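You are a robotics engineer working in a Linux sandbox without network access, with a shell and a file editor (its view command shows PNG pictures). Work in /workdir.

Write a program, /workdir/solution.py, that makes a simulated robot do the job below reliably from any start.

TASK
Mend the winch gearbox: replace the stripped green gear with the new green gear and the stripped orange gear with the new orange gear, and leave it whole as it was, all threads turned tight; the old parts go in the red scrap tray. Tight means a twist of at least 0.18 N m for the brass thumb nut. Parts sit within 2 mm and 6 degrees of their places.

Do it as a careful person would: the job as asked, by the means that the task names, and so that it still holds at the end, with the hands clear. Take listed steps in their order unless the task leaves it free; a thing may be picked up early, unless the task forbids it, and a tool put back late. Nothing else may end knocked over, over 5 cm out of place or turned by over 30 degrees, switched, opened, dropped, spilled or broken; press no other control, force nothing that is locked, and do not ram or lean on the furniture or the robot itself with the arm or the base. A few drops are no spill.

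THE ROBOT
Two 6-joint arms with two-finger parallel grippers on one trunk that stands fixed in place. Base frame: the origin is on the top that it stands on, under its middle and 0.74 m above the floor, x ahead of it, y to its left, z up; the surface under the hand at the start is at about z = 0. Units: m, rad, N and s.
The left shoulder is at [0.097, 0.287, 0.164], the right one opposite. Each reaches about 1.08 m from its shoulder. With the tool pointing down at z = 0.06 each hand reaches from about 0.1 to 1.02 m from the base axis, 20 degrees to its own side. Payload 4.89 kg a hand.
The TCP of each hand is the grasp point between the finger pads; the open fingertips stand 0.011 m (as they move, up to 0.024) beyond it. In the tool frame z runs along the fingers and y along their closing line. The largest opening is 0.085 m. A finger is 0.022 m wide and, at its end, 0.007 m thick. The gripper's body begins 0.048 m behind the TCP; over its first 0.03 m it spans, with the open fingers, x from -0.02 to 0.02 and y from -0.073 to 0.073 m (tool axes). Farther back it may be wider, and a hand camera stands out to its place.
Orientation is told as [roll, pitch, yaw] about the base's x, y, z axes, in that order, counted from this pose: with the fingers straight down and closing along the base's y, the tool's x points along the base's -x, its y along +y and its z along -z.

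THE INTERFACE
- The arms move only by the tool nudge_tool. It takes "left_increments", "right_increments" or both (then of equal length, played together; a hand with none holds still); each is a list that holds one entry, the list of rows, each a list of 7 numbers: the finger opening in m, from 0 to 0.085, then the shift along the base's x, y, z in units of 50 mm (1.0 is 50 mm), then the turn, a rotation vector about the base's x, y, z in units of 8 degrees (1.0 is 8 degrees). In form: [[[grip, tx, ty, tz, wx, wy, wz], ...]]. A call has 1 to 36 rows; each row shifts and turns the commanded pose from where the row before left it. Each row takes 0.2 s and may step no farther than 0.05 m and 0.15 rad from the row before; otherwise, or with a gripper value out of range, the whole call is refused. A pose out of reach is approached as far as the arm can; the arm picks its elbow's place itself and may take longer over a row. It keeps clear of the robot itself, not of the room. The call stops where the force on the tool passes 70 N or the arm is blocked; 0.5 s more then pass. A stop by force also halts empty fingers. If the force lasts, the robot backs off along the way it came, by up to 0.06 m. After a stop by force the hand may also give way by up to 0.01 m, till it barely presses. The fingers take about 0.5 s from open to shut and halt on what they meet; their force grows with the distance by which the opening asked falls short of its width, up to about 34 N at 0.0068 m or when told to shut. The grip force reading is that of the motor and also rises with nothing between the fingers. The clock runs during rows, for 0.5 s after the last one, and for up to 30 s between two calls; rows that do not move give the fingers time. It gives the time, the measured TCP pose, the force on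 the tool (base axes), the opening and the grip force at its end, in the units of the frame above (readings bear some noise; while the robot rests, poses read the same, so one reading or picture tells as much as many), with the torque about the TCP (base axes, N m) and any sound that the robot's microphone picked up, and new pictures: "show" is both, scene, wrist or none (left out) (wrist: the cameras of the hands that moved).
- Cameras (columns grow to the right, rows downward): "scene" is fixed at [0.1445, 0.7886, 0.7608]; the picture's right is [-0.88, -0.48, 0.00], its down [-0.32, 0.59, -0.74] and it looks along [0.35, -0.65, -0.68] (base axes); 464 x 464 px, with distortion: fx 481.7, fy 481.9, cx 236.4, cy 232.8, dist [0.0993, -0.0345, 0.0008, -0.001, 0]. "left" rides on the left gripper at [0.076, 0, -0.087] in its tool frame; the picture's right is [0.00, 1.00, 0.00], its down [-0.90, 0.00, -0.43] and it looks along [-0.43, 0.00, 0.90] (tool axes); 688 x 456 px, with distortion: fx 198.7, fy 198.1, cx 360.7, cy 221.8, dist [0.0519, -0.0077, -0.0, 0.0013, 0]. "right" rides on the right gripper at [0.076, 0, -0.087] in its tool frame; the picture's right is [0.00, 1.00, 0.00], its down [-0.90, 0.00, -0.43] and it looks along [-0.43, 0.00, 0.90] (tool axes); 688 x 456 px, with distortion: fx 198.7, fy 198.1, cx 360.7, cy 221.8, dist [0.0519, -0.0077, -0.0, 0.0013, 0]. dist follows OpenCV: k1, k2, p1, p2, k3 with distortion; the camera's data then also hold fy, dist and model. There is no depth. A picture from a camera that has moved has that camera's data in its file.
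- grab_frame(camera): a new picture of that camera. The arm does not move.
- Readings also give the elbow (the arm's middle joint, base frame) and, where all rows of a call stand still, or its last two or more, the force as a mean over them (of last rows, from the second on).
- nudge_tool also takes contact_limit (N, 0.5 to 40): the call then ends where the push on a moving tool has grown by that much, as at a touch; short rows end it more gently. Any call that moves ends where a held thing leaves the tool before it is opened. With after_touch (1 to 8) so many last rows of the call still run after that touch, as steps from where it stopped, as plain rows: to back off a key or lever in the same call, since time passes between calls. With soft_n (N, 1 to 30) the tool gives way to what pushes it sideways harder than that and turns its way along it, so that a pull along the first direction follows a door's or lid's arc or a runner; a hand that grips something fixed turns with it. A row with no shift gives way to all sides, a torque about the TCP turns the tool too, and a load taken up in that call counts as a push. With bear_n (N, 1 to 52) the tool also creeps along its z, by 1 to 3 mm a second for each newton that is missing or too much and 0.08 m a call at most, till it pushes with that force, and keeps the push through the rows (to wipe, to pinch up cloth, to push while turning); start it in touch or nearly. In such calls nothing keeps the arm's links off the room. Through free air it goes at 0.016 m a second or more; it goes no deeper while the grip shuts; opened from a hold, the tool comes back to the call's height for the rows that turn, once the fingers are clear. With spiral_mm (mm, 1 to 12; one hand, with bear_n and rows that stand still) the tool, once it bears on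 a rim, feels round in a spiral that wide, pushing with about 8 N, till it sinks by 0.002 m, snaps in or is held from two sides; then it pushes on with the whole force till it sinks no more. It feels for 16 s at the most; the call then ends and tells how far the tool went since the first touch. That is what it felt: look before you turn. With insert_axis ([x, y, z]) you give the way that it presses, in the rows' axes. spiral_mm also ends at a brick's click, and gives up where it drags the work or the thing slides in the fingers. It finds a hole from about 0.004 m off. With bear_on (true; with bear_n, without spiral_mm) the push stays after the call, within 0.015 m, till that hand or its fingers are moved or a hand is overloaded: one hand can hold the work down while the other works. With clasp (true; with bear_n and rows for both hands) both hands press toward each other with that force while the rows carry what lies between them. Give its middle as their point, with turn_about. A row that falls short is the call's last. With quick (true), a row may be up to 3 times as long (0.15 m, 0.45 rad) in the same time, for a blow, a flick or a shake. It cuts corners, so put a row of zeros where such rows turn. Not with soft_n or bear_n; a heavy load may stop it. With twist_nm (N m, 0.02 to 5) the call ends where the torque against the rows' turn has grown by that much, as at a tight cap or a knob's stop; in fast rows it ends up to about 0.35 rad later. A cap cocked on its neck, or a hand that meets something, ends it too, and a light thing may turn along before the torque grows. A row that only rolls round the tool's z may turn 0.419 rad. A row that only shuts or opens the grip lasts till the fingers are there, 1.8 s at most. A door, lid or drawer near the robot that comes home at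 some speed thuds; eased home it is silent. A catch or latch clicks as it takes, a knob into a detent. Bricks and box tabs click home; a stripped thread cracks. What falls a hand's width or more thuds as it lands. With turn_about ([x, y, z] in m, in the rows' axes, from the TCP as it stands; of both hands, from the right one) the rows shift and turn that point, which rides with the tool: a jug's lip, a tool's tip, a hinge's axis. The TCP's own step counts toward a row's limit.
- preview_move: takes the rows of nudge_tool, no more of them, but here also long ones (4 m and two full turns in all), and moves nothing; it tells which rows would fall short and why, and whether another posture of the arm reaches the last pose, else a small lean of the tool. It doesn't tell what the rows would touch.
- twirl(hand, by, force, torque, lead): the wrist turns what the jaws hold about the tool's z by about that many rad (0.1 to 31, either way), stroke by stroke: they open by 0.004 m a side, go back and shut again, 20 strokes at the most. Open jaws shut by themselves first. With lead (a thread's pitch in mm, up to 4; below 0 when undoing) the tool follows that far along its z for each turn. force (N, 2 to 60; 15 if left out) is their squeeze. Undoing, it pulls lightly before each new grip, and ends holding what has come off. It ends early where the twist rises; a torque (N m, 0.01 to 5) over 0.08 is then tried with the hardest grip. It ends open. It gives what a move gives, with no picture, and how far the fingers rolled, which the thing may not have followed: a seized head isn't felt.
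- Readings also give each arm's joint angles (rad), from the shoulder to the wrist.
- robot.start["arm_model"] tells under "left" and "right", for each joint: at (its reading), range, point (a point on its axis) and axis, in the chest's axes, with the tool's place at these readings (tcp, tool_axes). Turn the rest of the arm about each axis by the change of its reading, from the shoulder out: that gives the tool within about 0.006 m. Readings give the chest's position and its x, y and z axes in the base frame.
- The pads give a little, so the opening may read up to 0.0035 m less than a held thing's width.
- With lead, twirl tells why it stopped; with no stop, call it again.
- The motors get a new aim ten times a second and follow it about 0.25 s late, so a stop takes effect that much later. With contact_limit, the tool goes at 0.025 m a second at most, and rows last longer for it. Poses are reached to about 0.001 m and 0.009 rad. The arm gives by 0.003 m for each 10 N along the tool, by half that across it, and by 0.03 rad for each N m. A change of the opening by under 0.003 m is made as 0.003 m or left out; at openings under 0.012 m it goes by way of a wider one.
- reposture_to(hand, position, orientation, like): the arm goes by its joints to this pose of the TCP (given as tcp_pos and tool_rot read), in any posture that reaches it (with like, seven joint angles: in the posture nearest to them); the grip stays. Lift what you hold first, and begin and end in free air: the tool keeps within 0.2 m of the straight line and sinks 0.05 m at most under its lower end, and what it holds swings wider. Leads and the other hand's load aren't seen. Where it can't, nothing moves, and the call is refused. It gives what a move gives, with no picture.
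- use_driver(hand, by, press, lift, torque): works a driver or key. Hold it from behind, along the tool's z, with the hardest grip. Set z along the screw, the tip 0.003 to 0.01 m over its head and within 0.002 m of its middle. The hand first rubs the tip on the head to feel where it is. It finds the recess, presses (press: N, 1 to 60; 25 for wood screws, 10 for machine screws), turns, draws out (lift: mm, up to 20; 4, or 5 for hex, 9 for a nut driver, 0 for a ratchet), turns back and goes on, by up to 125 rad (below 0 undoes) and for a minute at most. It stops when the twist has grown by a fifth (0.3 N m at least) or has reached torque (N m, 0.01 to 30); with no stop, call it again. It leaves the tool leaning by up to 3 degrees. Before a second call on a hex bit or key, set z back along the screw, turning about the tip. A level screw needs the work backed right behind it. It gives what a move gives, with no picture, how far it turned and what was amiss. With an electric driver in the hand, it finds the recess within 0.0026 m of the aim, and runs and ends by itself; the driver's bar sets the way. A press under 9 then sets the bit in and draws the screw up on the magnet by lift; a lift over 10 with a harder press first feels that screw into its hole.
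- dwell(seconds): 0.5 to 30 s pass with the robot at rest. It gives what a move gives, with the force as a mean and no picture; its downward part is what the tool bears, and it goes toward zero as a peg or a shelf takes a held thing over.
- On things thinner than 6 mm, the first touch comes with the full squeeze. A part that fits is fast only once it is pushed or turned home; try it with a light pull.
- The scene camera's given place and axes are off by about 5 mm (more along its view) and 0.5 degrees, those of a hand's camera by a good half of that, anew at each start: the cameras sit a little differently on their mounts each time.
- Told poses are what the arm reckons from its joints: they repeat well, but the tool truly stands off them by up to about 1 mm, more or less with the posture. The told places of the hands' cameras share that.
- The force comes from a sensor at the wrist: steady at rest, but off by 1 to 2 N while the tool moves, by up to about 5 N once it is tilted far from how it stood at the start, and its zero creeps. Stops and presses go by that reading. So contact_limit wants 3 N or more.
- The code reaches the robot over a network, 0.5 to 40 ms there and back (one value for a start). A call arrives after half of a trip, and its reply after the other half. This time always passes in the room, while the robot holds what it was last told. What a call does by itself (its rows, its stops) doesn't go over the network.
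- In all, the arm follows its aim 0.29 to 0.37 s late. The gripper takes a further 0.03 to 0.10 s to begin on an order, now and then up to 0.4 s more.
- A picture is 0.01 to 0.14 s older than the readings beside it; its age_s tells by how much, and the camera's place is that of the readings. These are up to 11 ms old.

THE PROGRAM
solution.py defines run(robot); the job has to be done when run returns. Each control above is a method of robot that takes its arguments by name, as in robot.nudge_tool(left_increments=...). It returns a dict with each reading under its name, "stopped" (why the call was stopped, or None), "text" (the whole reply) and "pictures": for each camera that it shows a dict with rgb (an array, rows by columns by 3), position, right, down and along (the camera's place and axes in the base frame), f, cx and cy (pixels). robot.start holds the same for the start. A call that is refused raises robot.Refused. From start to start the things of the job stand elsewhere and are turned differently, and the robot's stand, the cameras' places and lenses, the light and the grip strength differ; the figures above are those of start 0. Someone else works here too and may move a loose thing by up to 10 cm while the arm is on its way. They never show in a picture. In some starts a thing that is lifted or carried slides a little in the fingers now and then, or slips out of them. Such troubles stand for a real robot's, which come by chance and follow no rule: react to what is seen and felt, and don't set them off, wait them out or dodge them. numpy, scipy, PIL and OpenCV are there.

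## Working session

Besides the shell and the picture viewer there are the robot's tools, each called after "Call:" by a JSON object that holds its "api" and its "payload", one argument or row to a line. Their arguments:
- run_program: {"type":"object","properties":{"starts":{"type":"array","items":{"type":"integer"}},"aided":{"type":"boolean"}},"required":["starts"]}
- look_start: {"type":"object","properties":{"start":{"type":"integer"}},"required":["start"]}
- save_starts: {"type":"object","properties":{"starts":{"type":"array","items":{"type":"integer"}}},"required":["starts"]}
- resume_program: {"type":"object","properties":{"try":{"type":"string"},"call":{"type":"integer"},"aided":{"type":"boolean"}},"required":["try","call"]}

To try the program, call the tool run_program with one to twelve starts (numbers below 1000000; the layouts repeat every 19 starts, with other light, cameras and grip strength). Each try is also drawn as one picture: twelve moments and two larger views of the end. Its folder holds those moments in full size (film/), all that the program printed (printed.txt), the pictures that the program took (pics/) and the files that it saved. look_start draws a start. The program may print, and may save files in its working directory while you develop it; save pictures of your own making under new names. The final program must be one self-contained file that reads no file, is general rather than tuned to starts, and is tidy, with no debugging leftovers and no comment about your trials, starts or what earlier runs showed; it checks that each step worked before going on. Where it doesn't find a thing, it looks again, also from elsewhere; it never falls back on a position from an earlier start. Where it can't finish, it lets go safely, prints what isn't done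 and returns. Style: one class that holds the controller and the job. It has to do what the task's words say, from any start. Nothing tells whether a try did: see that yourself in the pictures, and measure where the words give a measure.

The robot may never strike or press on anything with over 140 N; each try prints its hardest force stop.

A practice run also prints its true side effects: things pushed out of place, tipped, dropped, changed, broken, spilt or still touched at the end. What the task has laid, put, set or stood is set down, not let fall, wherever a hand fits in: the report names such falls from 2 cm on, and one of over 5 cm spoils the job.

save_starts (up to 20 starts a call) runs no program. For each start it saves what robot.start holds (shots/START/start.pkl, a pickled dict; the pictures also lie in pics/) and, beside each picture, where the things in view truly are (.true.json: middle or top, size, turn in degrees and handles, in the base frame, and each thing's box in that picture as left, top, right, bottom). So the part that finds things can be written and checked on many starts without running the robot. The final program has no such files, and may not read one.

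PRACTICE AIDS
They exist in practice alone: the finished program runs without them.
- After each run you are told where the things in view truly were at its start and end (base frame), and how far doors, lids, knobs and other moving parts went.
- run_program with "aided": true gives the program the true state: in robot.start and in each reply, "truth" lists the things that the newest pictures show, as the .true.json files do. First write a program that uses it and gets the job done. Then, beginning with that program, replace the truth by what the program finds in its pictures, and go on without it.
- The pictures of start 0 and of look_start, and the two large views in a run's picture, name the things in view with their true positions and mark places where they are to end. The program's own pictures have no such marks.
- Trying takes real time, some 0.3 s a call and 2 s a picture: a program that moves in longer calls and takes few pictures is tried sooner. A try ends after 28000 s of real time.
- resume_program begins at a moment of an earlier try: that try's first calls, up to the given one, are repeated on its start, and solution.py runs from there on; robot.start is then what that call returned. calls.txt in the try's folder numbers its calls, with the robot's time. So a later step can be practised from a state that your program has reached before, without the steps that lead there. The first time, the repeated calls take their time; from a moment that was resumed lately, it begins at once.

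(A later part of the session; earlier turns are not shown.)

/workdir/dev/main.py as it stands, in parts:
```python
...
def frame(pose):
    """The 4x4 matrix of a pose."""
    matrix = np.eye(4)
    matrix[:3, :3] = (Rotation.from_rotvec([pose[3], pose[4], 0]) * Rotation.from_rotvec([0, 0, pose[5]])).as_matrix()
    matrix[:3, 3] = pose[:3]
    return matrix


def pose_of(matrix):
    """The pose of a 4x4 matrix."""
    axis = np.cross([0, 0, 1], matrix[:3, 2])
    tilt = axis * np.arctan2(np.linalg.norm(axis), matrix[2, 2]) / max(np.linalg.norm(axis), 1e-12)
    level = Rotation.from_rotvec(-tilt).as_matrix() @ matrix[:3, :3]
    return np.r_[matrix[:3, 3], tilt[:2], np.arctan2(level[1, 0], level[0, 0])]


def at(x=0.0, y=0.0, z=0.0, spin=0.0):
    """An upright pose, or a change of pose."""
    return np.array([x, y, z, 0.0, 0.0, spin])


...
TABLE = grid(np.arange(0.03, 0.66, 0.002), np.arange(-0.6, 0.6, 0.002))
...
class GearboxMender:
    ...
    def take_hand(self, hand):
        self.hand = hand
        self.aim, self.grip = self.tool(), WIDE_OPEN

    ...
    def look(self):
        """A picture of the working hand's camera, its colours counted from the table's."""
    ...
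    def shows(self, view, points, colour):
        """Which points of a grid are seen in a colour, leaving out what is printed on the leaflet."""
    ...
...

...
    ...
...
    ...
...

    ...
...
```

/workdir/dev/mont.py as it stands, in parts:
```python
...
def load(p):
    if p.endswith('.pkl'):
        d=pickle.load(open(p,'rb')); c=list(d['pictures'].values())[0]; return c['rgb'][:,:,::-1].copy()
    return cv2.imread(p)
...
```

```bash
            return np.concatenate([np.sum((self.project(view, apply(matrix, local), mount) - pixels) * normals, 1)
                                   for view, (local, normals, pixels) in zip(views, found)] + [values / 2])

        values, fitted = np.zeros(free.sum()), pose
        for reach in reaches:
            found = [self.edges(view, outline, parent @ frame(fitted), reach) for view in views]
            values = least_squares(misses, values, loss="cauchy", f_scale=reach / 4, max_nfev=15).x
            fitted, eye.mount = unpack(values)
        seen = sum(self.visible(view, apply(parent @ frame(fitted), outline[:, :3])).sum() for view in views)
        return np.sum(np.abs(misses(values)[:-len(values)]) < 0.6) / max(seen, len(outline) / 4), fitted

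    # ---- Finding things ----

    def look_out(self):
        """Views of the whole table, from one place after another."""
        for lookout in LOOKOUTS:
            self.travel(lookout, None if self.held else WIDE_OPEN)
            yield self.look()

    def first_look(self):
        """Finds the leaflet and the gearbox, and gives the view that shows them."""
        for view in self.look_out():
            if self.find_leaflet(view) and (self.gearbox is not None or self.find_gearbox(view)):
                return view
        raise RuntimeError("the gearbox and its leaflet were not found")

    def find_leaflet(self, view):
        poses = [at(0.48, spin=spin) for spin in np.radians(np.arange(-40, 41, 4))]
        score, pose = self.scan(view, LEAFLET, poses, (0.2, 0.35, 0), 0.01)
        if score > 0.5:
            self.leaflet = frame(self.fit([view], LEAFLET, pose, at(0.01, 0.01, 0, 0.05))[1])
        return self.leaflet is not None

    def find_gearbox(self, view):
        poses = [at(0.33, spin=spin) for spin in np.radians(np.arange(0, 180, 6))]
        _, middle = self.scan(view, rectangle(-0.118, 0.118, -0.052, 0.052, 0.006, DARK, 24), poses, (0.2, 0.35, 0), 0.01)
        poses = [pose_of(frame(middle + at(spin=spin)) @ frame(-PLATE_MIDDLE))
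                 for spin in np.radians(np.add.outer([0, 180], [-4, -2, 0, 2, 4])).flat]
        whole = np.vstack([PLATE, CLOSED_TOP])
        score, pose = self.scan(view, whole[::2], poses, (0.012, 0.012, 0), 0.003)
        if score > 0.65:
            self.gearbox = frame(self.fit([view], whole, pose, at(0.01, 0.01, 0, 0.05))[1])
        return self.gearbox is not None

    def calibrate(self, overview):
        """Looks at the gearbox from all sides; corrects the camera's mount by that, and gives the gearbox's pose."""
        whole = all(nut.pose is None or self.on_pin(nut) for nut in self.nuts)
        outline = np.vstack([PLATE, CLOSED_TOP]) if whole else PLATE
        views, pose = [overview], pose_of(self.gearbox)
        for x, z, spin in ((0, 0.25, -90), (0.09, 0.13, 0), (-0.03, 0.13, 0), (-0.09, 0.13, 180), (0.09, 0.13, 180)):
            self.travel(pose_of(self.gearbox @ frame(at(x, 0, z, np.radians(spin)))))
            views.append(self.look())
        for count, reaches in ((2, (4, 3, 2)), (len(views), (10, 7, 5, 3, 2, 1.5))):
            quality, pose = self.fit(views[:count], outline, pose, at(0.01, 0.01, 0, 0.05),
                                     mount_slack=[0.004] * 3 + [0.005] * 3, reaches=reaches)
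        if quality < 0.6:
            raise RuntimeError("the pictures of the gearbox do not agree")
        return pose

    def find_tray(self, view):
        """Looks for the tray, near its last place if it has one."""
        if self.tray is None:
            middle, reach, spins = at(0.32), (0.22, 0.55, 0), np.arange(0, 180, 6)
        else:
            middle, reach, spins = self.tray, (0.13, 0.13, 0), np.arange(-48, 49, 6)
        score, pose = self.scan(view, TRAY, [middle + at(spin=spin) for spin in np.radians(spins)], reach, 0.008)
        if score > 0.6:
            self.tray = self.fit([view], TRAY, pose, at(0.01, 0.01, 0, 0.05), reaches=(8, 5, 3, 2))[1]
        return score > 0.6

    def seat(self, part, foot=None):
        """The part's pose on its pin: at home, or with its underside at some height."""
        pose = pose_of(self.gearbox @ frame(part.seat))
        return pose if foot is None else np.r_[pose[:2], foot, pose[3:]]

    def on_pin(self, part):
        return part.pose is not None and distance(part.pose, self.seat(part)) < 0.006

    def in_tray(self, part):
        return bool(np.all(np.abs(apply(np.linalg.inv(frame(self.tray)), part.pose[:3])[:2]) < TRAY_HALF - 0.02))

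    @staticmethod
    def phases(part, pose):
        """The pose with each of the turns that look different on a gear."""
        return [pose + at(spin=k / 6 * TOOTH_ANGLE) for k in range(6 if part.kind == "gear" else 1)]

    @staticmethod
    def convincing(part, quality):
        return quality > (0.55 if part.sound else 0.25)

    def spot(self, view, part):
        """Takes the patch of the part's colour that fits it best as its rough place; tells whether there is one."""
        points = TABLE + [0, 0, 0.008]
        mask = cv2.morphologyEx(self.shows(view, points, part.colour).astype(np.uint8), cv2.MORPH_CLOSE, np.ones((3, 3)))
        _, _, stats, middles = cv2.connectedComponentsWithStats(mask)
        eye = apply(view.hand, view.eye.mount[:3, 3])
        others = [other.pose[:3] for other in self.parts
                  if other is not part and other.colour == part.colour and other.pose is not None]
        others = [eye + (place - eye) * eye[2] / (eye[2] - place[2]) for place in others]
        places = []
        for area, (column, row) in zip(stats[1:, cv2.CC_STAT_AREA], middles[1:]):
            place = points[round(row), round(column)]
            share = area * 0.002 ** 2 / (np.pi * part.half.prod())
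            on_plate = np.all(np.abs(apply(np.linalg.inv(self.gearbox @ frame(PLATE_MIDDLE)), place)[:2]) < (0.118, 0.052))
            if 0.35 < share < 3 and not on_plate and all(distance(place, other) > 0.03 for other in others):
                places.append((abs(np.log(share)), *place[:2]))
        if places:
            part.pose = at(*min(places)[1:])
            if part.kind == "bar":
                poses = [part.pose + at(spin=spin) for spin in np.radians(np.arange(0, 360, 4))]
                part.pose = self.scan(view, part.outline[::2], poses, (0.05, 0.05, 0), 0.004)[1]
        return bool(places)

    def search(self, part):
        if not any(self.spot(view, part) for view in self.look_out()):
            raise RuntimeError(f"{part.name} was not found")

    def measure(self, view, part):
        """Measures a part that stands near its expected pose; tells whether it does."""
        poses = self.phases(part, part.pose)
        if part.kind == "bar":
            poses = [part.pose + at(spin=spin) for spin in np.radians(np.arange(-6, 7))]
        _, pose = self.scan(view, part.outline[::2], poses, (0.012, 0.012, 0), 0.001)
        quality, pose = self.fit([view], part.outline, pose, at(0.003, 0.003, 0, 0.05))
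        if self.convincing(part, quality):
            part.pose = pose
        return self.convincing(part, quality)

    def measure_on_pin(self, part):
        """Looks at the part's pin from above and measures how high the part sits; tells whether it is there."""
        expected = part.pose[2] if part.pose[2] > part.seat[2] else part.seat[2]
        self.travel(self.holding(part, self.seat(part, expected + 0.04)), part.width + 0.018)
        view, span = self.look(), (part.pin_top - part.seat[2]) / 2
        poses = self.phases(part, self.seat(part, part.seat[2] + span))
        _, pose = self.scan(view, part.outline[::2], poses, (0, 0, span + 0.001), 0.001)
        quality, pose = self.fit([view], part.outline, pose, at(0, 0, 0.003, 0.05 * (part.kind == "gear")))
        if self.convincing(part, quality):
            part.pose = self.seat(part, pose[2])
        elif not self.spot(view, part):
            self.search(part)
        return self.convincing(part, quality)

    def inspect(self, part):
        """Measures how the held part sits in the fingers, and gives the view."""
        view = self.look()
        _, pose = self.scan(view, part.outline[::2], self.phases(part, part.grasp), (0.006, 0.001, 0), 0.001, view.hand)
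        quality, pose = self.fit([view], part.outline, pose, at(0.003, 0.003, 0, 0.05), view.hand)
        _, slid = self.fit([view], part.outline, pose, [0.003, 0.003, 0.003, 0, 0.1, 0.05], view.hand)
        if abs(slid[2] - pose[2]) > 0.002 or abs(slid[4] - pose[4]) > 0.05:
            pose = slid
        part.grasp = pose
        return view

    # ---- Handling parts ----

    def holding(self, part, pose, turn=0.0):
        """The hand's pose for a fresh grip on a part that has this pose."""
        return self.unwound(pose_of(frame(pose) @ frame(part.hold + at(spin=turn))))

    def carrying(self, part, pose):
        """The hand's pose that gives the held part this pose; of a round part the spin is taken as the hand's."""
        grasp = part.grasp if part.kind == "bar" else part.grasp * [1, 1, 1, 1, 1, 0]
        return self.unwound(pose_of(frame(pose) @ np.linalg.inv(frame(grasp))))

    def carried(self, part):
        """The held part's pose."""
        return pose_of(frame(self.tool()) @ frame(part.grasp))

    def choose_grip(self, part):
        """The hand's pose on a loose part that is in reach and clear of the things around it, or None."""
        if part.kind == "bar":
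            grips = [self.holding(part, part.pose, turn) for turn in (0, np.pi)]
        else:
            turns = np.radians(sorted(range(-165, 181, 15), key=abs))
            grips = [self.holding(part, np.r_[part.pose[:5], self.seat(part)[5]], turn) for turn in turns]
        for margin in (0.015, 0.005, 0.0):
            for grip in grips:
                if self.clearance(grip, part.width + 0.02, margin, without=part) > 0 and self.reachable(grip):
                    return grip
        return None

    def close_on(self, part, grip):
        """Goes down round the part and shuts the fingers on it."""
        self.settle(grip + at(z=0.02))
        if self.touch(grip[2] - self.aim[2]):
            self.move(self.aim + at(z=0.03))
            raise InterruptedError(f"the fingers met something on their way down to {part.name}")
        self.set_grip(0.0)
        if abs(self.read("opening") - part.width) > 0.003:
            self.set_grip(part.width + 0.02)
            self.move(self.aim + at(z=0.03))
            raise InterruptedError(f"the fingers did not get hold of {part.name}")
        self.take_as_held(part, grip)

    def take_as_held(self, part, grip):
        self.held, part.grasp = part, pose_of(np.linalg.inv(frame(grip)) @ frame(part.pose))

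    def let_go(self):
        part, self.held = self.held, None
        part.pose = self.carried(part) * [1, 1, 1, 0, 0, 1]
        self.set_grip(part.width + 0.018)
        self.move(self.aim + at(z=0.04))

    def pick_up(self, part):
        """Takes a loose part from the table, looking for it again where it is not at its last place."""
        for _ in range(8):
            grip = self.choose_grip(part)
            if grip is None:
                self.fetch(part)
                continue
            self.travel(grip + at(z=0.045), part.width + 0.02)
            view, expected = self.look(), part.pose
            if not self.measure(view, part):
                if not self.spot(view, part):
                    self.search(part)
            elif distance(part.pose, expected) < 0.01:
                turn = grip[5] - (expected if part.kind == "bar" else part.pose)[5]
                self.close_on(part, self.holding(part, part.pose, turn))
                self.move(self.aim + at(z=0.04), step=0.02)
                return
        raise RuntimeError(f"{part.name} does not stand where it can be taken")

    def fetch(self, part):
        """Has the right hand lay a part where the left one reaches it."""
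        if self.hand == "right":
            raise RuntimeError(f"{part.name} is out of reach")
        self.change_to("right")
        self.transfer(part, self.lay_aside)
        self.change_to("left")

    def lift_off(self, part):
        """Draws a part off its pin."""
        if part.kind == "nut":
            self.unscrew(part)
        else:
            self.close_on(part, self.holding(part, part.pose))
        if self.touch(part.pin_top + 0.004 - self.carried(part)[2], force=10):
            self.touch(part.pose[2] - self.carried(part)[2])
            self.let_go()
            raise InterruptedError(f"{part.name} did not come off")

    def transfer(self, part, put):
        """Takes the part from wherever it is and puts it somewhere, starting anew where that goes wrong."""
        for _ in range(8):
            try:
                if self.held is None and self.on_pin(part) and self.measure_on_pin(part):
                    self.lift_off(part)
                if self.held is None:
                    self.pick_up(part)
                return put(part)
            except InterruptedError as trouble:
                print(f"Trying again: {trouble}.")
        raise RuntimeError(f"{part.name} could not be moved")

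    def set_down(self, part, pose):
        """Lowers the held part until it touches; lets go and says so if that is at the pose's height."""
        self.travel(self.carrying(part, pose + at(z=0.04)))
        self.touch(-0.05, force=4)
        if self.carried(part)[2] > pose[2] + 0.006:
            self.move(self.aim + at(z=0.03), step=0.02)
            return False
        self.let_go()
        part.pose[2] = pose[2]
        return True

    def free_spots(self, part):
        """Poses on the bare table that suit the held part and both arms, the nearest first."""
        here = self.carried(part)
        places = grid(np.arange(0.15, 0.52, 0.01), np.arange(-0.3, 0.31, 0.01)).reshape(-1, 3)
        for place in sorted(places, key=lambda place: distance(place, here)):
            pose = at(*place, self.seat(part)[5])
            grip, points = self.carrying(part, pose), apply(frame(pose), self.footprint(part))
            if (all(distance(grip, foot) > FOOT_ROOM + 0.02 for foot in FEET.values())
                    and all(distance(place, taken) > 0.05 for taken in self.taken_spots)
                    and not self.ground(points, 0.025).any()
                    and self.clearance(grip, part.width + 0.02, 0.015) > 0
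                    and self.shows(self.overview, points[None], "wood").mean() > 0.9
                    and self.reachable(grip)):
                yield pose

    def lay_aside(self, part):
        self.inspect(part)
        pose = next(self.free_spots(part), None)
        if pose is None:
            raise RuntimeError(f"there is no room to lay {part.name} aside")
        if not self.set_down(part, pose):
            self.taken_spots.append(pose)
            raise InterruptedError(f"something lies where {part.name} was to be laid")
        self.measure(self.look(), part)

    def free_slots(self, part):
        """Places in the tray's own frame that are empty and in reach, the nearest to the arm first."""
        x, y = TRAY_HALF - 0.014 - part.half
        slots = grid(np.linspace(-x, x, 9), np.linspace(-y, y, 3), TRAY_FLOOR).reshape(-1, 3)
        for slot in sorted(slots, key=lambda slot: distance(apply(frame(self.tray), slot), FEET[self.hand])):
            pose = at(*apply(frame(self.tray), slot), self.seat(part)[5])
            if all(distance(slot, taken) > 0.058 for taken in self.taken_slots) and self.reachable(self.carrying(part, pose)):
                yield slot, pose

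    def scrap(self, part):
        """Sets the held part down in the tray."""
        for _ in range(4):
            slot, pose = next(self.free_slots(part), (None, None))
            if slot is None:
                raise RuntimeError("there is no room within reach in the tray")
            self.travel(self.carrying(part, pose + at(z=0.045)))
            if not self.find_tray(self.inspect(part)) and not any(self.find_tray(view) for view in self.look_out()):
                raise RuntimeError("the tray was not found")
            if distance(apply(frame(self.tray), slot), pose) < 0.02:
                break
        stands = self.set_down(part, at(*apply(frame(self.tray), slot), pose[5]))
        self.taken_slots.append(slot)
        if not stands:
            raise InterruptedError(f"something lies where {part.name} was to go")

    def fit_on(self, part):
        """Puts the held part on its pin, brings it home and checks that it is."""
        start = at(spin=STROKE / 2 * (part.kind == "nut"))
        self.travel(self.carrying(part, self.seat(part, part.pin_top + 0.01) + start))
        self.inspect(part)
        self.settle(self.carrying(part, self.seat(part, part.pin_top + 0.002) + start))
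        self.slide_down(part, THREAD_TOP if part.kind == "nut" else part.seat[2])
        if part.kind == "nut":
            self.screw_on(part)
        else:
            self.let_go()
        if not self.measure_on_pin(part) or part.pose[2] > part.seat[2] + 0.0015:
            raise InterruptedError(f"{part.name} is not in its place")

    def slide_down(self, part, foot):
        """Feels the held part down its pin to a height, turning a gear until its teeth mesh."""
        way, idle_twist = 1, self.read("moment")[2]
        for _ in range(14):
            self.touch(foot - 0.002 - self.carried(part)[2], force=6)
            height = self.carried(part)[2]
            if height < foot + 0.0012:
                return
            if height > part.pin_top - 0.0015 and part.kind != "bar":
                self.move(self.aim, self.aim, bear_n=6, spiral_mm=3)
                continue
            meshing = part.kind == "gear" and height < foot + 0.01
            self.move(self.aim + at(spin=0.04 * way * meshing), self.aim + at(spin=0.04 * way * meshing), bear_n=5)
            if way * (self.read("moment")[2] - idle_twist) < -0.05:
                way = -way
        self.touch(part.pin_top + 0.01 - self.carried(part)[2], force=15)
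        raise InterruptedError(f"{part.name} did not go down its pin")

    # ---- Threads ----

    def nut_grip(self, nut, foot, turn):
        return self.holding(nut, self.seat(nut, np.clip(foot, nut.seat[2], THREAD_TOP)), turn)

    def wind(self, nut, start, end, **options):
        """Turns the nut stroke by stroke from one height toward another; tells whether that was stopped."""
        way, loose = np.sign(end - start), nut.width + 0.006
        for foot in np.arange(start, end, way * STROKE_RISE):
            begin = self.nut_grip(nut, foot, -way * STROKE / 2)
            finish = self.nut_grip(nut, foot + way * STROKE_RISE, way * STROKE / 2)
            stroke = [(np.r_[begin[:5], self.aim[5]], loose), (begin, loose), (begin, 0.0), (finish, 0.0), (finish, 0.0)]
            if self.play(stroke + [(finish, loose)], turn=0.4, **options):
                self.set_grip(loose)
                return True
        return False

    def unscrew(self, nut):
        """Winds the nut to the end of its thread and takes hold of it."""
        grip = self.nut_grip(nut, nut.pose[2], 0)
        self.settle(grip + at(z=0.02))
        if self.touch(grip[2] - self.aim[2]) or self.wind(nut, nut.pose[2] - 0.0003, THREAD_TOP + 0.0008):
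            self.move(self.aim + at(z=0.03))
            raise InterruptedError(f"the fingers met something at {nut.name}")
        nut.pose = self.seat(nut, THREAD_TOP)
        grip = self.nut_grip(nut, THREAD_TOP, 0)
        self.move(grip)
        self.set_grip(0.0)
        self.take_as_held(nut, grip)

    def screw_on(self, nut):
        """Starts the held nut on its thread, winds it down and tightens it."""
        self.move(self.aim + at(spin=-STROKE), turn=0.18, bear_n=5)
        self.held, nut.pose = None, self.seat(nut, THREAD_TOP)
        self.set_grip(nut.width + 0.006)
        self.wind(nut, THREAD_TOP - STROKE_RISE, nut.seat[2] - 0.001, twist_nm=0.08)
        self.move(self.aim + at(z=0.03))
        if not self.measure_on_pin(nut) or nut.pose[2] > nut.seat[2] + 0.001:
            raise InterruptedError(f"{nut.name} did not run down its thread")
        self.tighten(nut)

    def tighten(self, nut):
        """Turns the nut on in small steps, with the hardest grip, until the wrist feels enough twist."""
        grip, most = self.nut_grip(nut, nut.seat[2], STROKE / 2), 0.0
        self.settle(grip + at(z=0.02))
        for _ in range(4):
            self.move(grip)
            idle = self.read("moment")[2]
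            self.set_grip(0.0)
            while most < WANTED_TWIST and self.aim[5] > grip[5] - STROKE:
                self.move(self.aim + at(spin=-0.025))
                most = max(most, self.read("moment")[2] - idle)
            self.set_grip(nut.width + 0.006)
            if most >= ENOUGH_TWIST:
                self.move(self.aim + at(z=0.03))
                return
        raise RuntimeError(f"{nut.name} took a twist of only {most:.2f} N m")

    # ---- The job ----

    def survey(self):
        """Clears the arms off the work, calibrates the left camera and finds all that the job needs."""
        for hand in SIDES:
            self.take_hand(hand)
            self.move(np.r_[self.aim[:2], LOOKOUTS[0][2:3], self.aim[3:]])
        if self.move(*self.swing()):
            raise RuntimeError("the right arm is blocked")
        self.take_hand("left")
        self.overview = self.first_look()
        self.gearbox = frame(self.calibrate(self.overview))
        for part in (*self.nuts, self.bar, self.blue, *self.old_gears):
            part.pose = self.seat(part)
        self.find_leaflet(self.overview)
        if not self.find_tray(self.overview) and not any(self.find_tray(view) for view in self.look_out()):
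            raise RuntimeError("the tray was not found")
        for gear in self.new_gears:
            if not self.spot(self.overview, gear):
                self.search(gear)

    def check(self):
        """Looks the finished work over from above."""
        view = next(self.look_out())
        self.find_tray(view)
        for gear in self.old_gears:
            if not (self.spot(view, gear) and self.in_tray(gear)):
                print(f"{gear.name} is not seen in the tray")

    def withdraw(self):
        """Sets down what is still held and lifts the hand clear."""
        try:
            if self.held:
                self.transfer(self.held, self.lay_aside)
            self.move(self.aim + at(z=0.05))
            self.travel(LOOKOUTS[0], WIDE_OPEN)
        except (InterruptedError, RuntimeError, self.robot.Refused) as trouble:
            print(f"The hand could not be taken clear: {trouble}.")

    def steps(self):
        moves = [("take off", part, self.lay_aside) for part in (*self.nuts, self.bar, self.blue)]
        moves += [("scrap", gear, self.scrap) for gear in self.old_gears]
        moves += [("fit", part, self.fit_on) for part in (*self.new_gears, self.blue, self.bar, *self.nuts)]
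        return [("find the things", self.survey, ()),
                *((f"{verb} {part.name}", self.transfer, (part, put)) for verb, part, put in moves),
                ("check the work", self.check, ())]

    def run(self):
        steps = self.steps()
        for number, (_, action, arguments) in enumerate(steps):
            try:
                action(*arguments)
            except (InterruptedError, RuntimeError, self.robot.Refused) as trouble:
                print(f"Stopped: {trouble}. Not done: {', '.join(step[0] for step in steps[number:])}.")
                self.withdraw()
                return
        print("The gearbox is mended.")


def run(robot):
    GearboxMender(robot).run()
EOF
cat > dev/rec.py <<'EOF'


# ======== DEV RECORDER (not part of the final program) ========
import pickle as _pk, traceback as _tb, time as _time
np.set_printoptions(precision=4, suppress=True, linewidth=250)
_LOG = open('log.txt', 'w')
def _log(*a): print(*a, file=_LOG, flush=True)
def _p(p): return 'None' if p is None else '[%.1f %.1f %.1f | %.1f %.1f %.1f]' % (*(np.asarray(p[:3]) * 1e3), *np.degrees(p[3:6]))
class _Rob:
    def __init__(s, r): s.r = r; s.start = r.start; s.Refused = r.Refused; s.n = 0; s.truth = {}; s.pv = 0; s.clock = 0
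    def __getattr__(s, name):
        f = getattr(s.r, name)
        def call(**k):
            s.n += 1
            try: r = f(**k)
            except s.Refused as e: _log('REFUSED', name, e, k); raise
            if name == 'preview_move':
                if 'every row is in reach' not in r: _log('  #%d preview NO' % s.n, r['text'][:200].replace('\n', ' '))
                return r
            if name == 'grab_frame':
                s.lastpic = r
                for t in r.get('truth', []):
                    key = t['name']; c = t.get('centre') or t.get('top')
                    if 'maze' in key.lower(): continue
                    val = (c, t.get('yaw'), t.get('tilt'), t.get('foot_top_z'))
                    old = s.truth.setdefault(key, [])
                    if val not in old[-2:] or (val != old[-1] and 'nut' not in key): old.append(val); _log('      T', key, *val)
                return r
            h = 'left' if 'left_increments' in k or k.get('hand') == 'left' else 'right'
            rows = k.get(h + '_increments', [[]])[0]; s.clock = r['clock']
            extra = {a: b for a, b in r.items() if not (a.startswith(('left_', 'right_', 'chest', 'stopped')) or a in ('text', 'clock', 'pictures', 'truth') or 'joints allow' in a)}
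            _log('  #%d t=%.1f' % (s.n, r['clock']), h[0], 'n%d' % len(rows), ' '.join('%s=%s' % (a[:6], b) for a, b in k.items() if 'incre' not in a), _p(np.r_[r[h + '_tcp_pos'], r[h + '_tool_rot']]), 'F', r[h + '_contact_force'], 'Mz', r[h + '_moment'][2], 'op', r[h + '_opening'], r[h + '_grasp_force'], 'STOP ' + r['stopped'][:120] if r['stopped'] else '', extra or '')
            return r
        return call
class _Dev(GearboxMender):
    nv = 0
    def look(s):
        v = super().look(); s.nv += 1
        _log('    VIEW %d' % s.nv)
        _pk.dump(dict(lens=v.lens, hand=v.hand, opening=v.opening, mount=v.eye.mount, white=v.eye.white, truth=s.robot.lastpic.get('truth'), which=s.hand, gearbox=s.gearbox, leaflet=s.leaflet, tray=s.tray, held=s.held and s.held.name, parts={p.name: (p.pose, p.grasp) for p in s.parts}), open('v%03d.pkl' % s.nv, 'wb'))
        return v
    def scan(s, *a, **k):
        t = _time.process_time(); r = super().scan(*a, **k); _log('      scan n%d %.2f' % (len(a[1]), r[0]), _p(r[1]), 'cpu %.1f' % (_time.process_time() - t)); return r
    def fit(s, *a, **k):
        r = super().fit(*a, **k); _log('      fit n%d %.2f' % (len(a[1]), r[0]), _p(r[1])); return r
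def _wrap(name):
    f = getattr(GearboxMender, name)
    def g(s, *a, **k):
        _log('>', name, *[getattr(x, 'name', getattr(x, '__name__', None)) or (_p(x) if np.shape(x) == (6,) else x if isinstance(x, (str, float)) else '') for x in a], '(call %d)' % s.robot.n)
        try: r = f(s, *a, **k)
        except (InterruptedError, RuntimeError) as e: _log('<!', name, repr(e)); raise
        if name in ('spot', 'inspect', 'measure_on_pin', 'measure'):
            p = [x for x in a if hasattr(x, 'grasp')][0]; _log('<', name, r if isinstance(r, (bool, np.bool_)) else '', _p(p.grasp if name == 'inspect' else p.pose))
        return r
    g.__name__ = name
    setattr(_Dev, name, g)
for _n in 'survey calibrate change_to find_tray spot search measure measure_on_pin inspect close_on let_go pick_up fetch lift_off transfer set_down lay_aside scrap fit_on slide_down unscrew screw_on tighten check withdraw'.split() + globals().get('_MORE', []):
    if hasattr(GearboxMender, _n): _wrap(_n)
def run(robot):
    r = _Rob(robot)
    try: _Dev(r).run()
    except Exception: _log(_tb.format_exc()); print(_tb.format_exc()[-1500:])
    print('clock', r.clock, 'calls', r.n)
EOF
cat > dev/build.sh <<'EOF'
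#!/bin/sh
cd /workdir
if [ "$1" = final ]; then cp dev/main.py solution.py; else cat dev/main.py dev/rec.py > solution.py; fi
EOF
chmod +x dev/build.sh; dev/build.sh; python3 -c "import sys; sys.path.insert(0,'dev'); import main; print('ok')"; wc dev/main.py
```

```text
ok
  919  5471 47380 dev/main.py
```

```bash
cd /workdir; cat > dev/t_survey.py <<'EOF'
import sys,glob,pickle,time; sys.path.insert(0,'dev')
from main import *
np.set_printoptions(precision=3,suppress=True,linewidth=200)
class Fake:
    Refused=Exception
    def __init__(s,d): s.d=d; s.start=dict(d['state']); s.start['stopped']=None
    def nudge_tool(s,**k): return s.start
    def grab_frame(s,camera): return s.d
for r in sorted(glob.glob('runs/012_*')):
    d=pickle.load(open(glob.glob(r+'/f001*')[0],'rb')); T={t['name']:t for t in d['truth']}
    m=GearboxMender(Fake(d)); m.take_hand('left'); v=m.look(); t=time.process_time()
    sc=m.scan
    def scan(*a,**k):
        r=sc(*a,**k); print('    score %.2f'%r[0],end=''); return r
    m.scan=scan
    print(r, m.find_leaflet(v), m.find_gearbox(v))
    v.eye.mount=pickle.load(open(r+'/cal2.pk','rb'))[0]
    m.find_leaflet(v); m.find_tray(v); print()
    L=T['gearbox leaflet']; print('  leaflet',pose_of(m.leaflet@frame(at(0.0965)))[[0,1,5]]*[1,1,57.3],L['centre'],L['yaw']+90)
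    print('  tray',m.tray[[0,1,2,5]],T['red scrap tray inside']['top'])
    for p in (*m.nuts,m.bar,m.blue,*m.old_gears): p.pose=m.seat(p)
    for g in m.new_gears: print('  ',g.name,m.spot(v,g),g.pose[:2],T[g.colour+' gear']['centre'])
    print('  cpu',time.process_time()-t)
    w=m.shows(v,TABLE,'wood'); cv2.imwrite('/tmp/w%s.png'%r[-2:],(w*255).astype('u1')[::-1,::-1])
EOF
python3 dev/t_survey.py; python3 dev/mont.py /tmp/w??.png -c 3
```

```text
    score 1.00    score 0.96    score 0.92runs/012_start23 True True
    score 1.00    score 1.00
  leaflet [ 0.48   0.026 11.802] [0.479, 0.025, 0.133] 12.0
  tray [ 0.263 -0.247  0.     1.573] [0.26, -0.25, 0.004]
   the new green gear True [0.118 0.068] [0.116, 0.068, 0.017]
   the new orange gear True [0.368 0.346] [0.369, 0.349, 0.013]
  cpu 4.3446128349999995
    score 1.00    score 0.96    score 0.89runs/012_start30 True True
    score 1.00    score 1.00
  leaflet [0.577 0.085 5.454] [0.575, 0.085, 0.133] 5.0
  tray [ 0.312 -0.297  0.     1.564] [0.31, -0.3, 0.004]
   the new green gear True [0.116 0.046] [0.115, 0.046, 0.017]
   the new orange gear True [0.382 0.284] [0.383, 0.286, 0.013]
  cpu 3.8258451300000003
    score 1.00    score 0.97    score 0.92runs/012_start35 True True
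    score 1.00    score 1.00
  leaflet [ 0.56  -0.038  3.972] [0.559, -0.039, 0.133] 4.0
  tray [ 0.312 -0.297  0.     1.563] [0.31, -0.3, 0.004]
   the new green gear True [0.306 0.2  ] [0.307, 0.2, 0.017]
   the new orange gear True [0.22  0.208] [0.22, 0.21, 0.013]
  cpu 3.568043896999999
    score 1.00    score 0.92    score 0.91runs/012_start41 True True
    score 1.00    score 1.00
  leaflet [ 0.456 -0.085 -0.955] [0.456, -0.085, 0.133] -1.0
  tray [ 0.262 -0.346  0.     1.575] [0.26, -0.35, 0.004]
   the new green gear True [0.126 0.026] [0.125, 0.026, 0.017]
   the new orange gear True [0.144 0.276] [0.145, 0.278, 0.013]
  cpu 3.824431004999999
    score 1.00    score 0.92    score 0.87runs/012_start48 True True
    score 1.00    score 1.00
  leaflet [ 0.563 -0.133 -0.852] [0.561, -0.133, 0.133] -1.0
  tray [ 0.263 -0.398  0.     1.572] [0.26, -0.4, 0.004]
   the new green gear True [ 0.138 -0.066] [0.135, -0.065, 0.017]
   the new orange gear True [ 0.376 -0.144] [0.377, -0.145, 0.013]
  cpu 3.557685499999998
    score 1.00    score 0.94    score 0.94runs/012_start51 True True
    score 1.00    score 1.00
  leaflet [ 0.553 -0.029 -1.493] [0.552, -0.029, 0.133] -1.0
  tray [ 0.261 -0.247  0.     1.569] [0.26, -0.25, 0.004]
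   the new green gear True [0.38  0.208] [0.381, 0.21, 0.017]
   the new orange gear True [0.14  0.268] [0.14, 0.27, 0.013]
  cpu 3.6048092240000003
```

View /tmp/m.png

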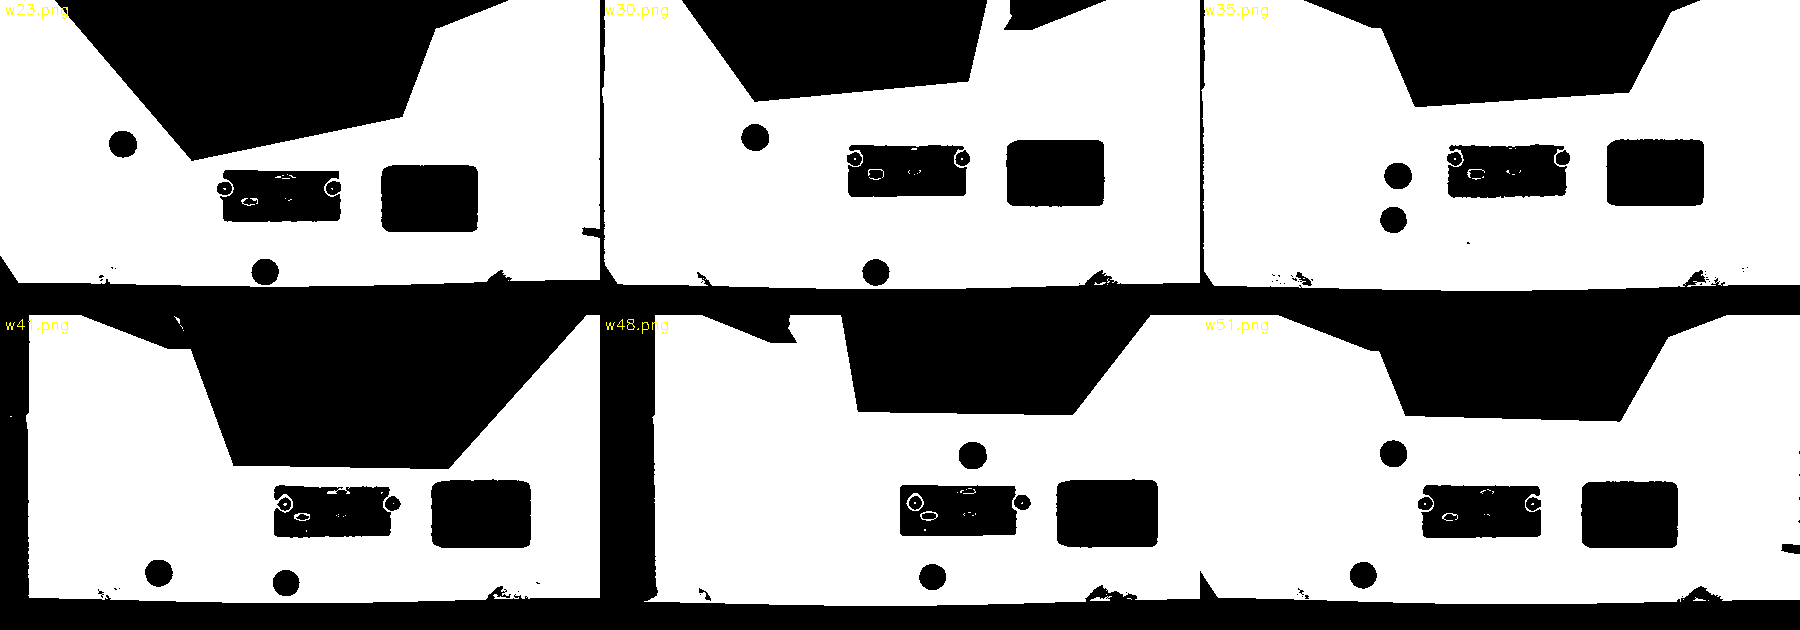

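Call:
{"api": "run_program", "payload": {
  "starts": [0],
  "aided": true
}}

```text
start 0: the program ran to its end; ended at 1493 s after 816 calls; force stops 0; side effects: none; picture: runs/013_start0/film.png
truly, at the start (base frame, m): bearing bar middle [0.33, 0.084, 0.076], turned -90.0 degrees; green gear middle [0.217, 0.138, 0.017], turned -49.0 degrees; orange gear middle [0.426, 0.102, 0.013], turned 177.0 degrees; blue gear middle [0.33, 0.035, 0.057], turned -90.0 degrees; brass thumb nut middle [0.33, 0.174, 0.078], turned -90.0 degrees; brass thumb nut middle [0.33, -0.005, 0.078], turned -90.0 degrees; stripped green gear middle [0.332, 0.108, 0.048], turned -90.0 degrees; stripped orange gear middle [0.332, 0.072, 0.053], turned -90.0 degrees; red scrap tray inside top [0.31, -0.2, 0.004], turned -90.0 degrees; gearbox leaflet middle [0.611, 0.098, 0.133], turned -94.0 degrees
truly, at the end (base frame, m): bearing bar middle [0.33, 0.084, 0.076], turned -90.0 degrees; green gear middle [0.33, 0.108, 0.048], turned -48.0 degrees; orange gear middle [0.33, 0.072, 0.053], turned 178.0 degrees; blue gear middle [0.33, 0.035, 0.057], turned -90.0 degrees; brass thumb nut middle [0.33, 0.174, 0.078], turned 95.0 degrees; brass thumb nut middle [0.33, -0.005, 0.084], turned -100.0 degrees; stripped green gear middle [0.336, -0.201, 0.021], turned -90.0 degrees; stripped orange gear middle [0.29, -0.152, 0.017], turned -90.0 degrees; red scrap tray inside top [0.31, -0.2, 0.004], turned -90.0 degrees; gearbox leaflet middle [0.611, 0.098, 0.133], turned -94.0 degrees
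Trying again: the first nut did not run down its thread.
Trying again: the first nut did not run down its thread.
Trying again: the first nut did not run down its thread.
Trying again: the first nut did not run down its thread.
Trying again: the first nut did not run down its thread.
Trying again: the second nut did not run down its thread.
Trying again: the second nut did not run down its thread.
Trying again: the second nut did not run down its thread.
Trying again: the second nut did not run down its thread.
Trying again: the second nut did not run down its thread.
Trying again: the second nut did not run down its thread.
Trying again: the second nut did not run down its thread.
Trying again: the second nut did not run down its thread.
Stopped: the second nut could not be moved. Not done: fit the second nut, check the work.
clock 1492.9 calls 816
```

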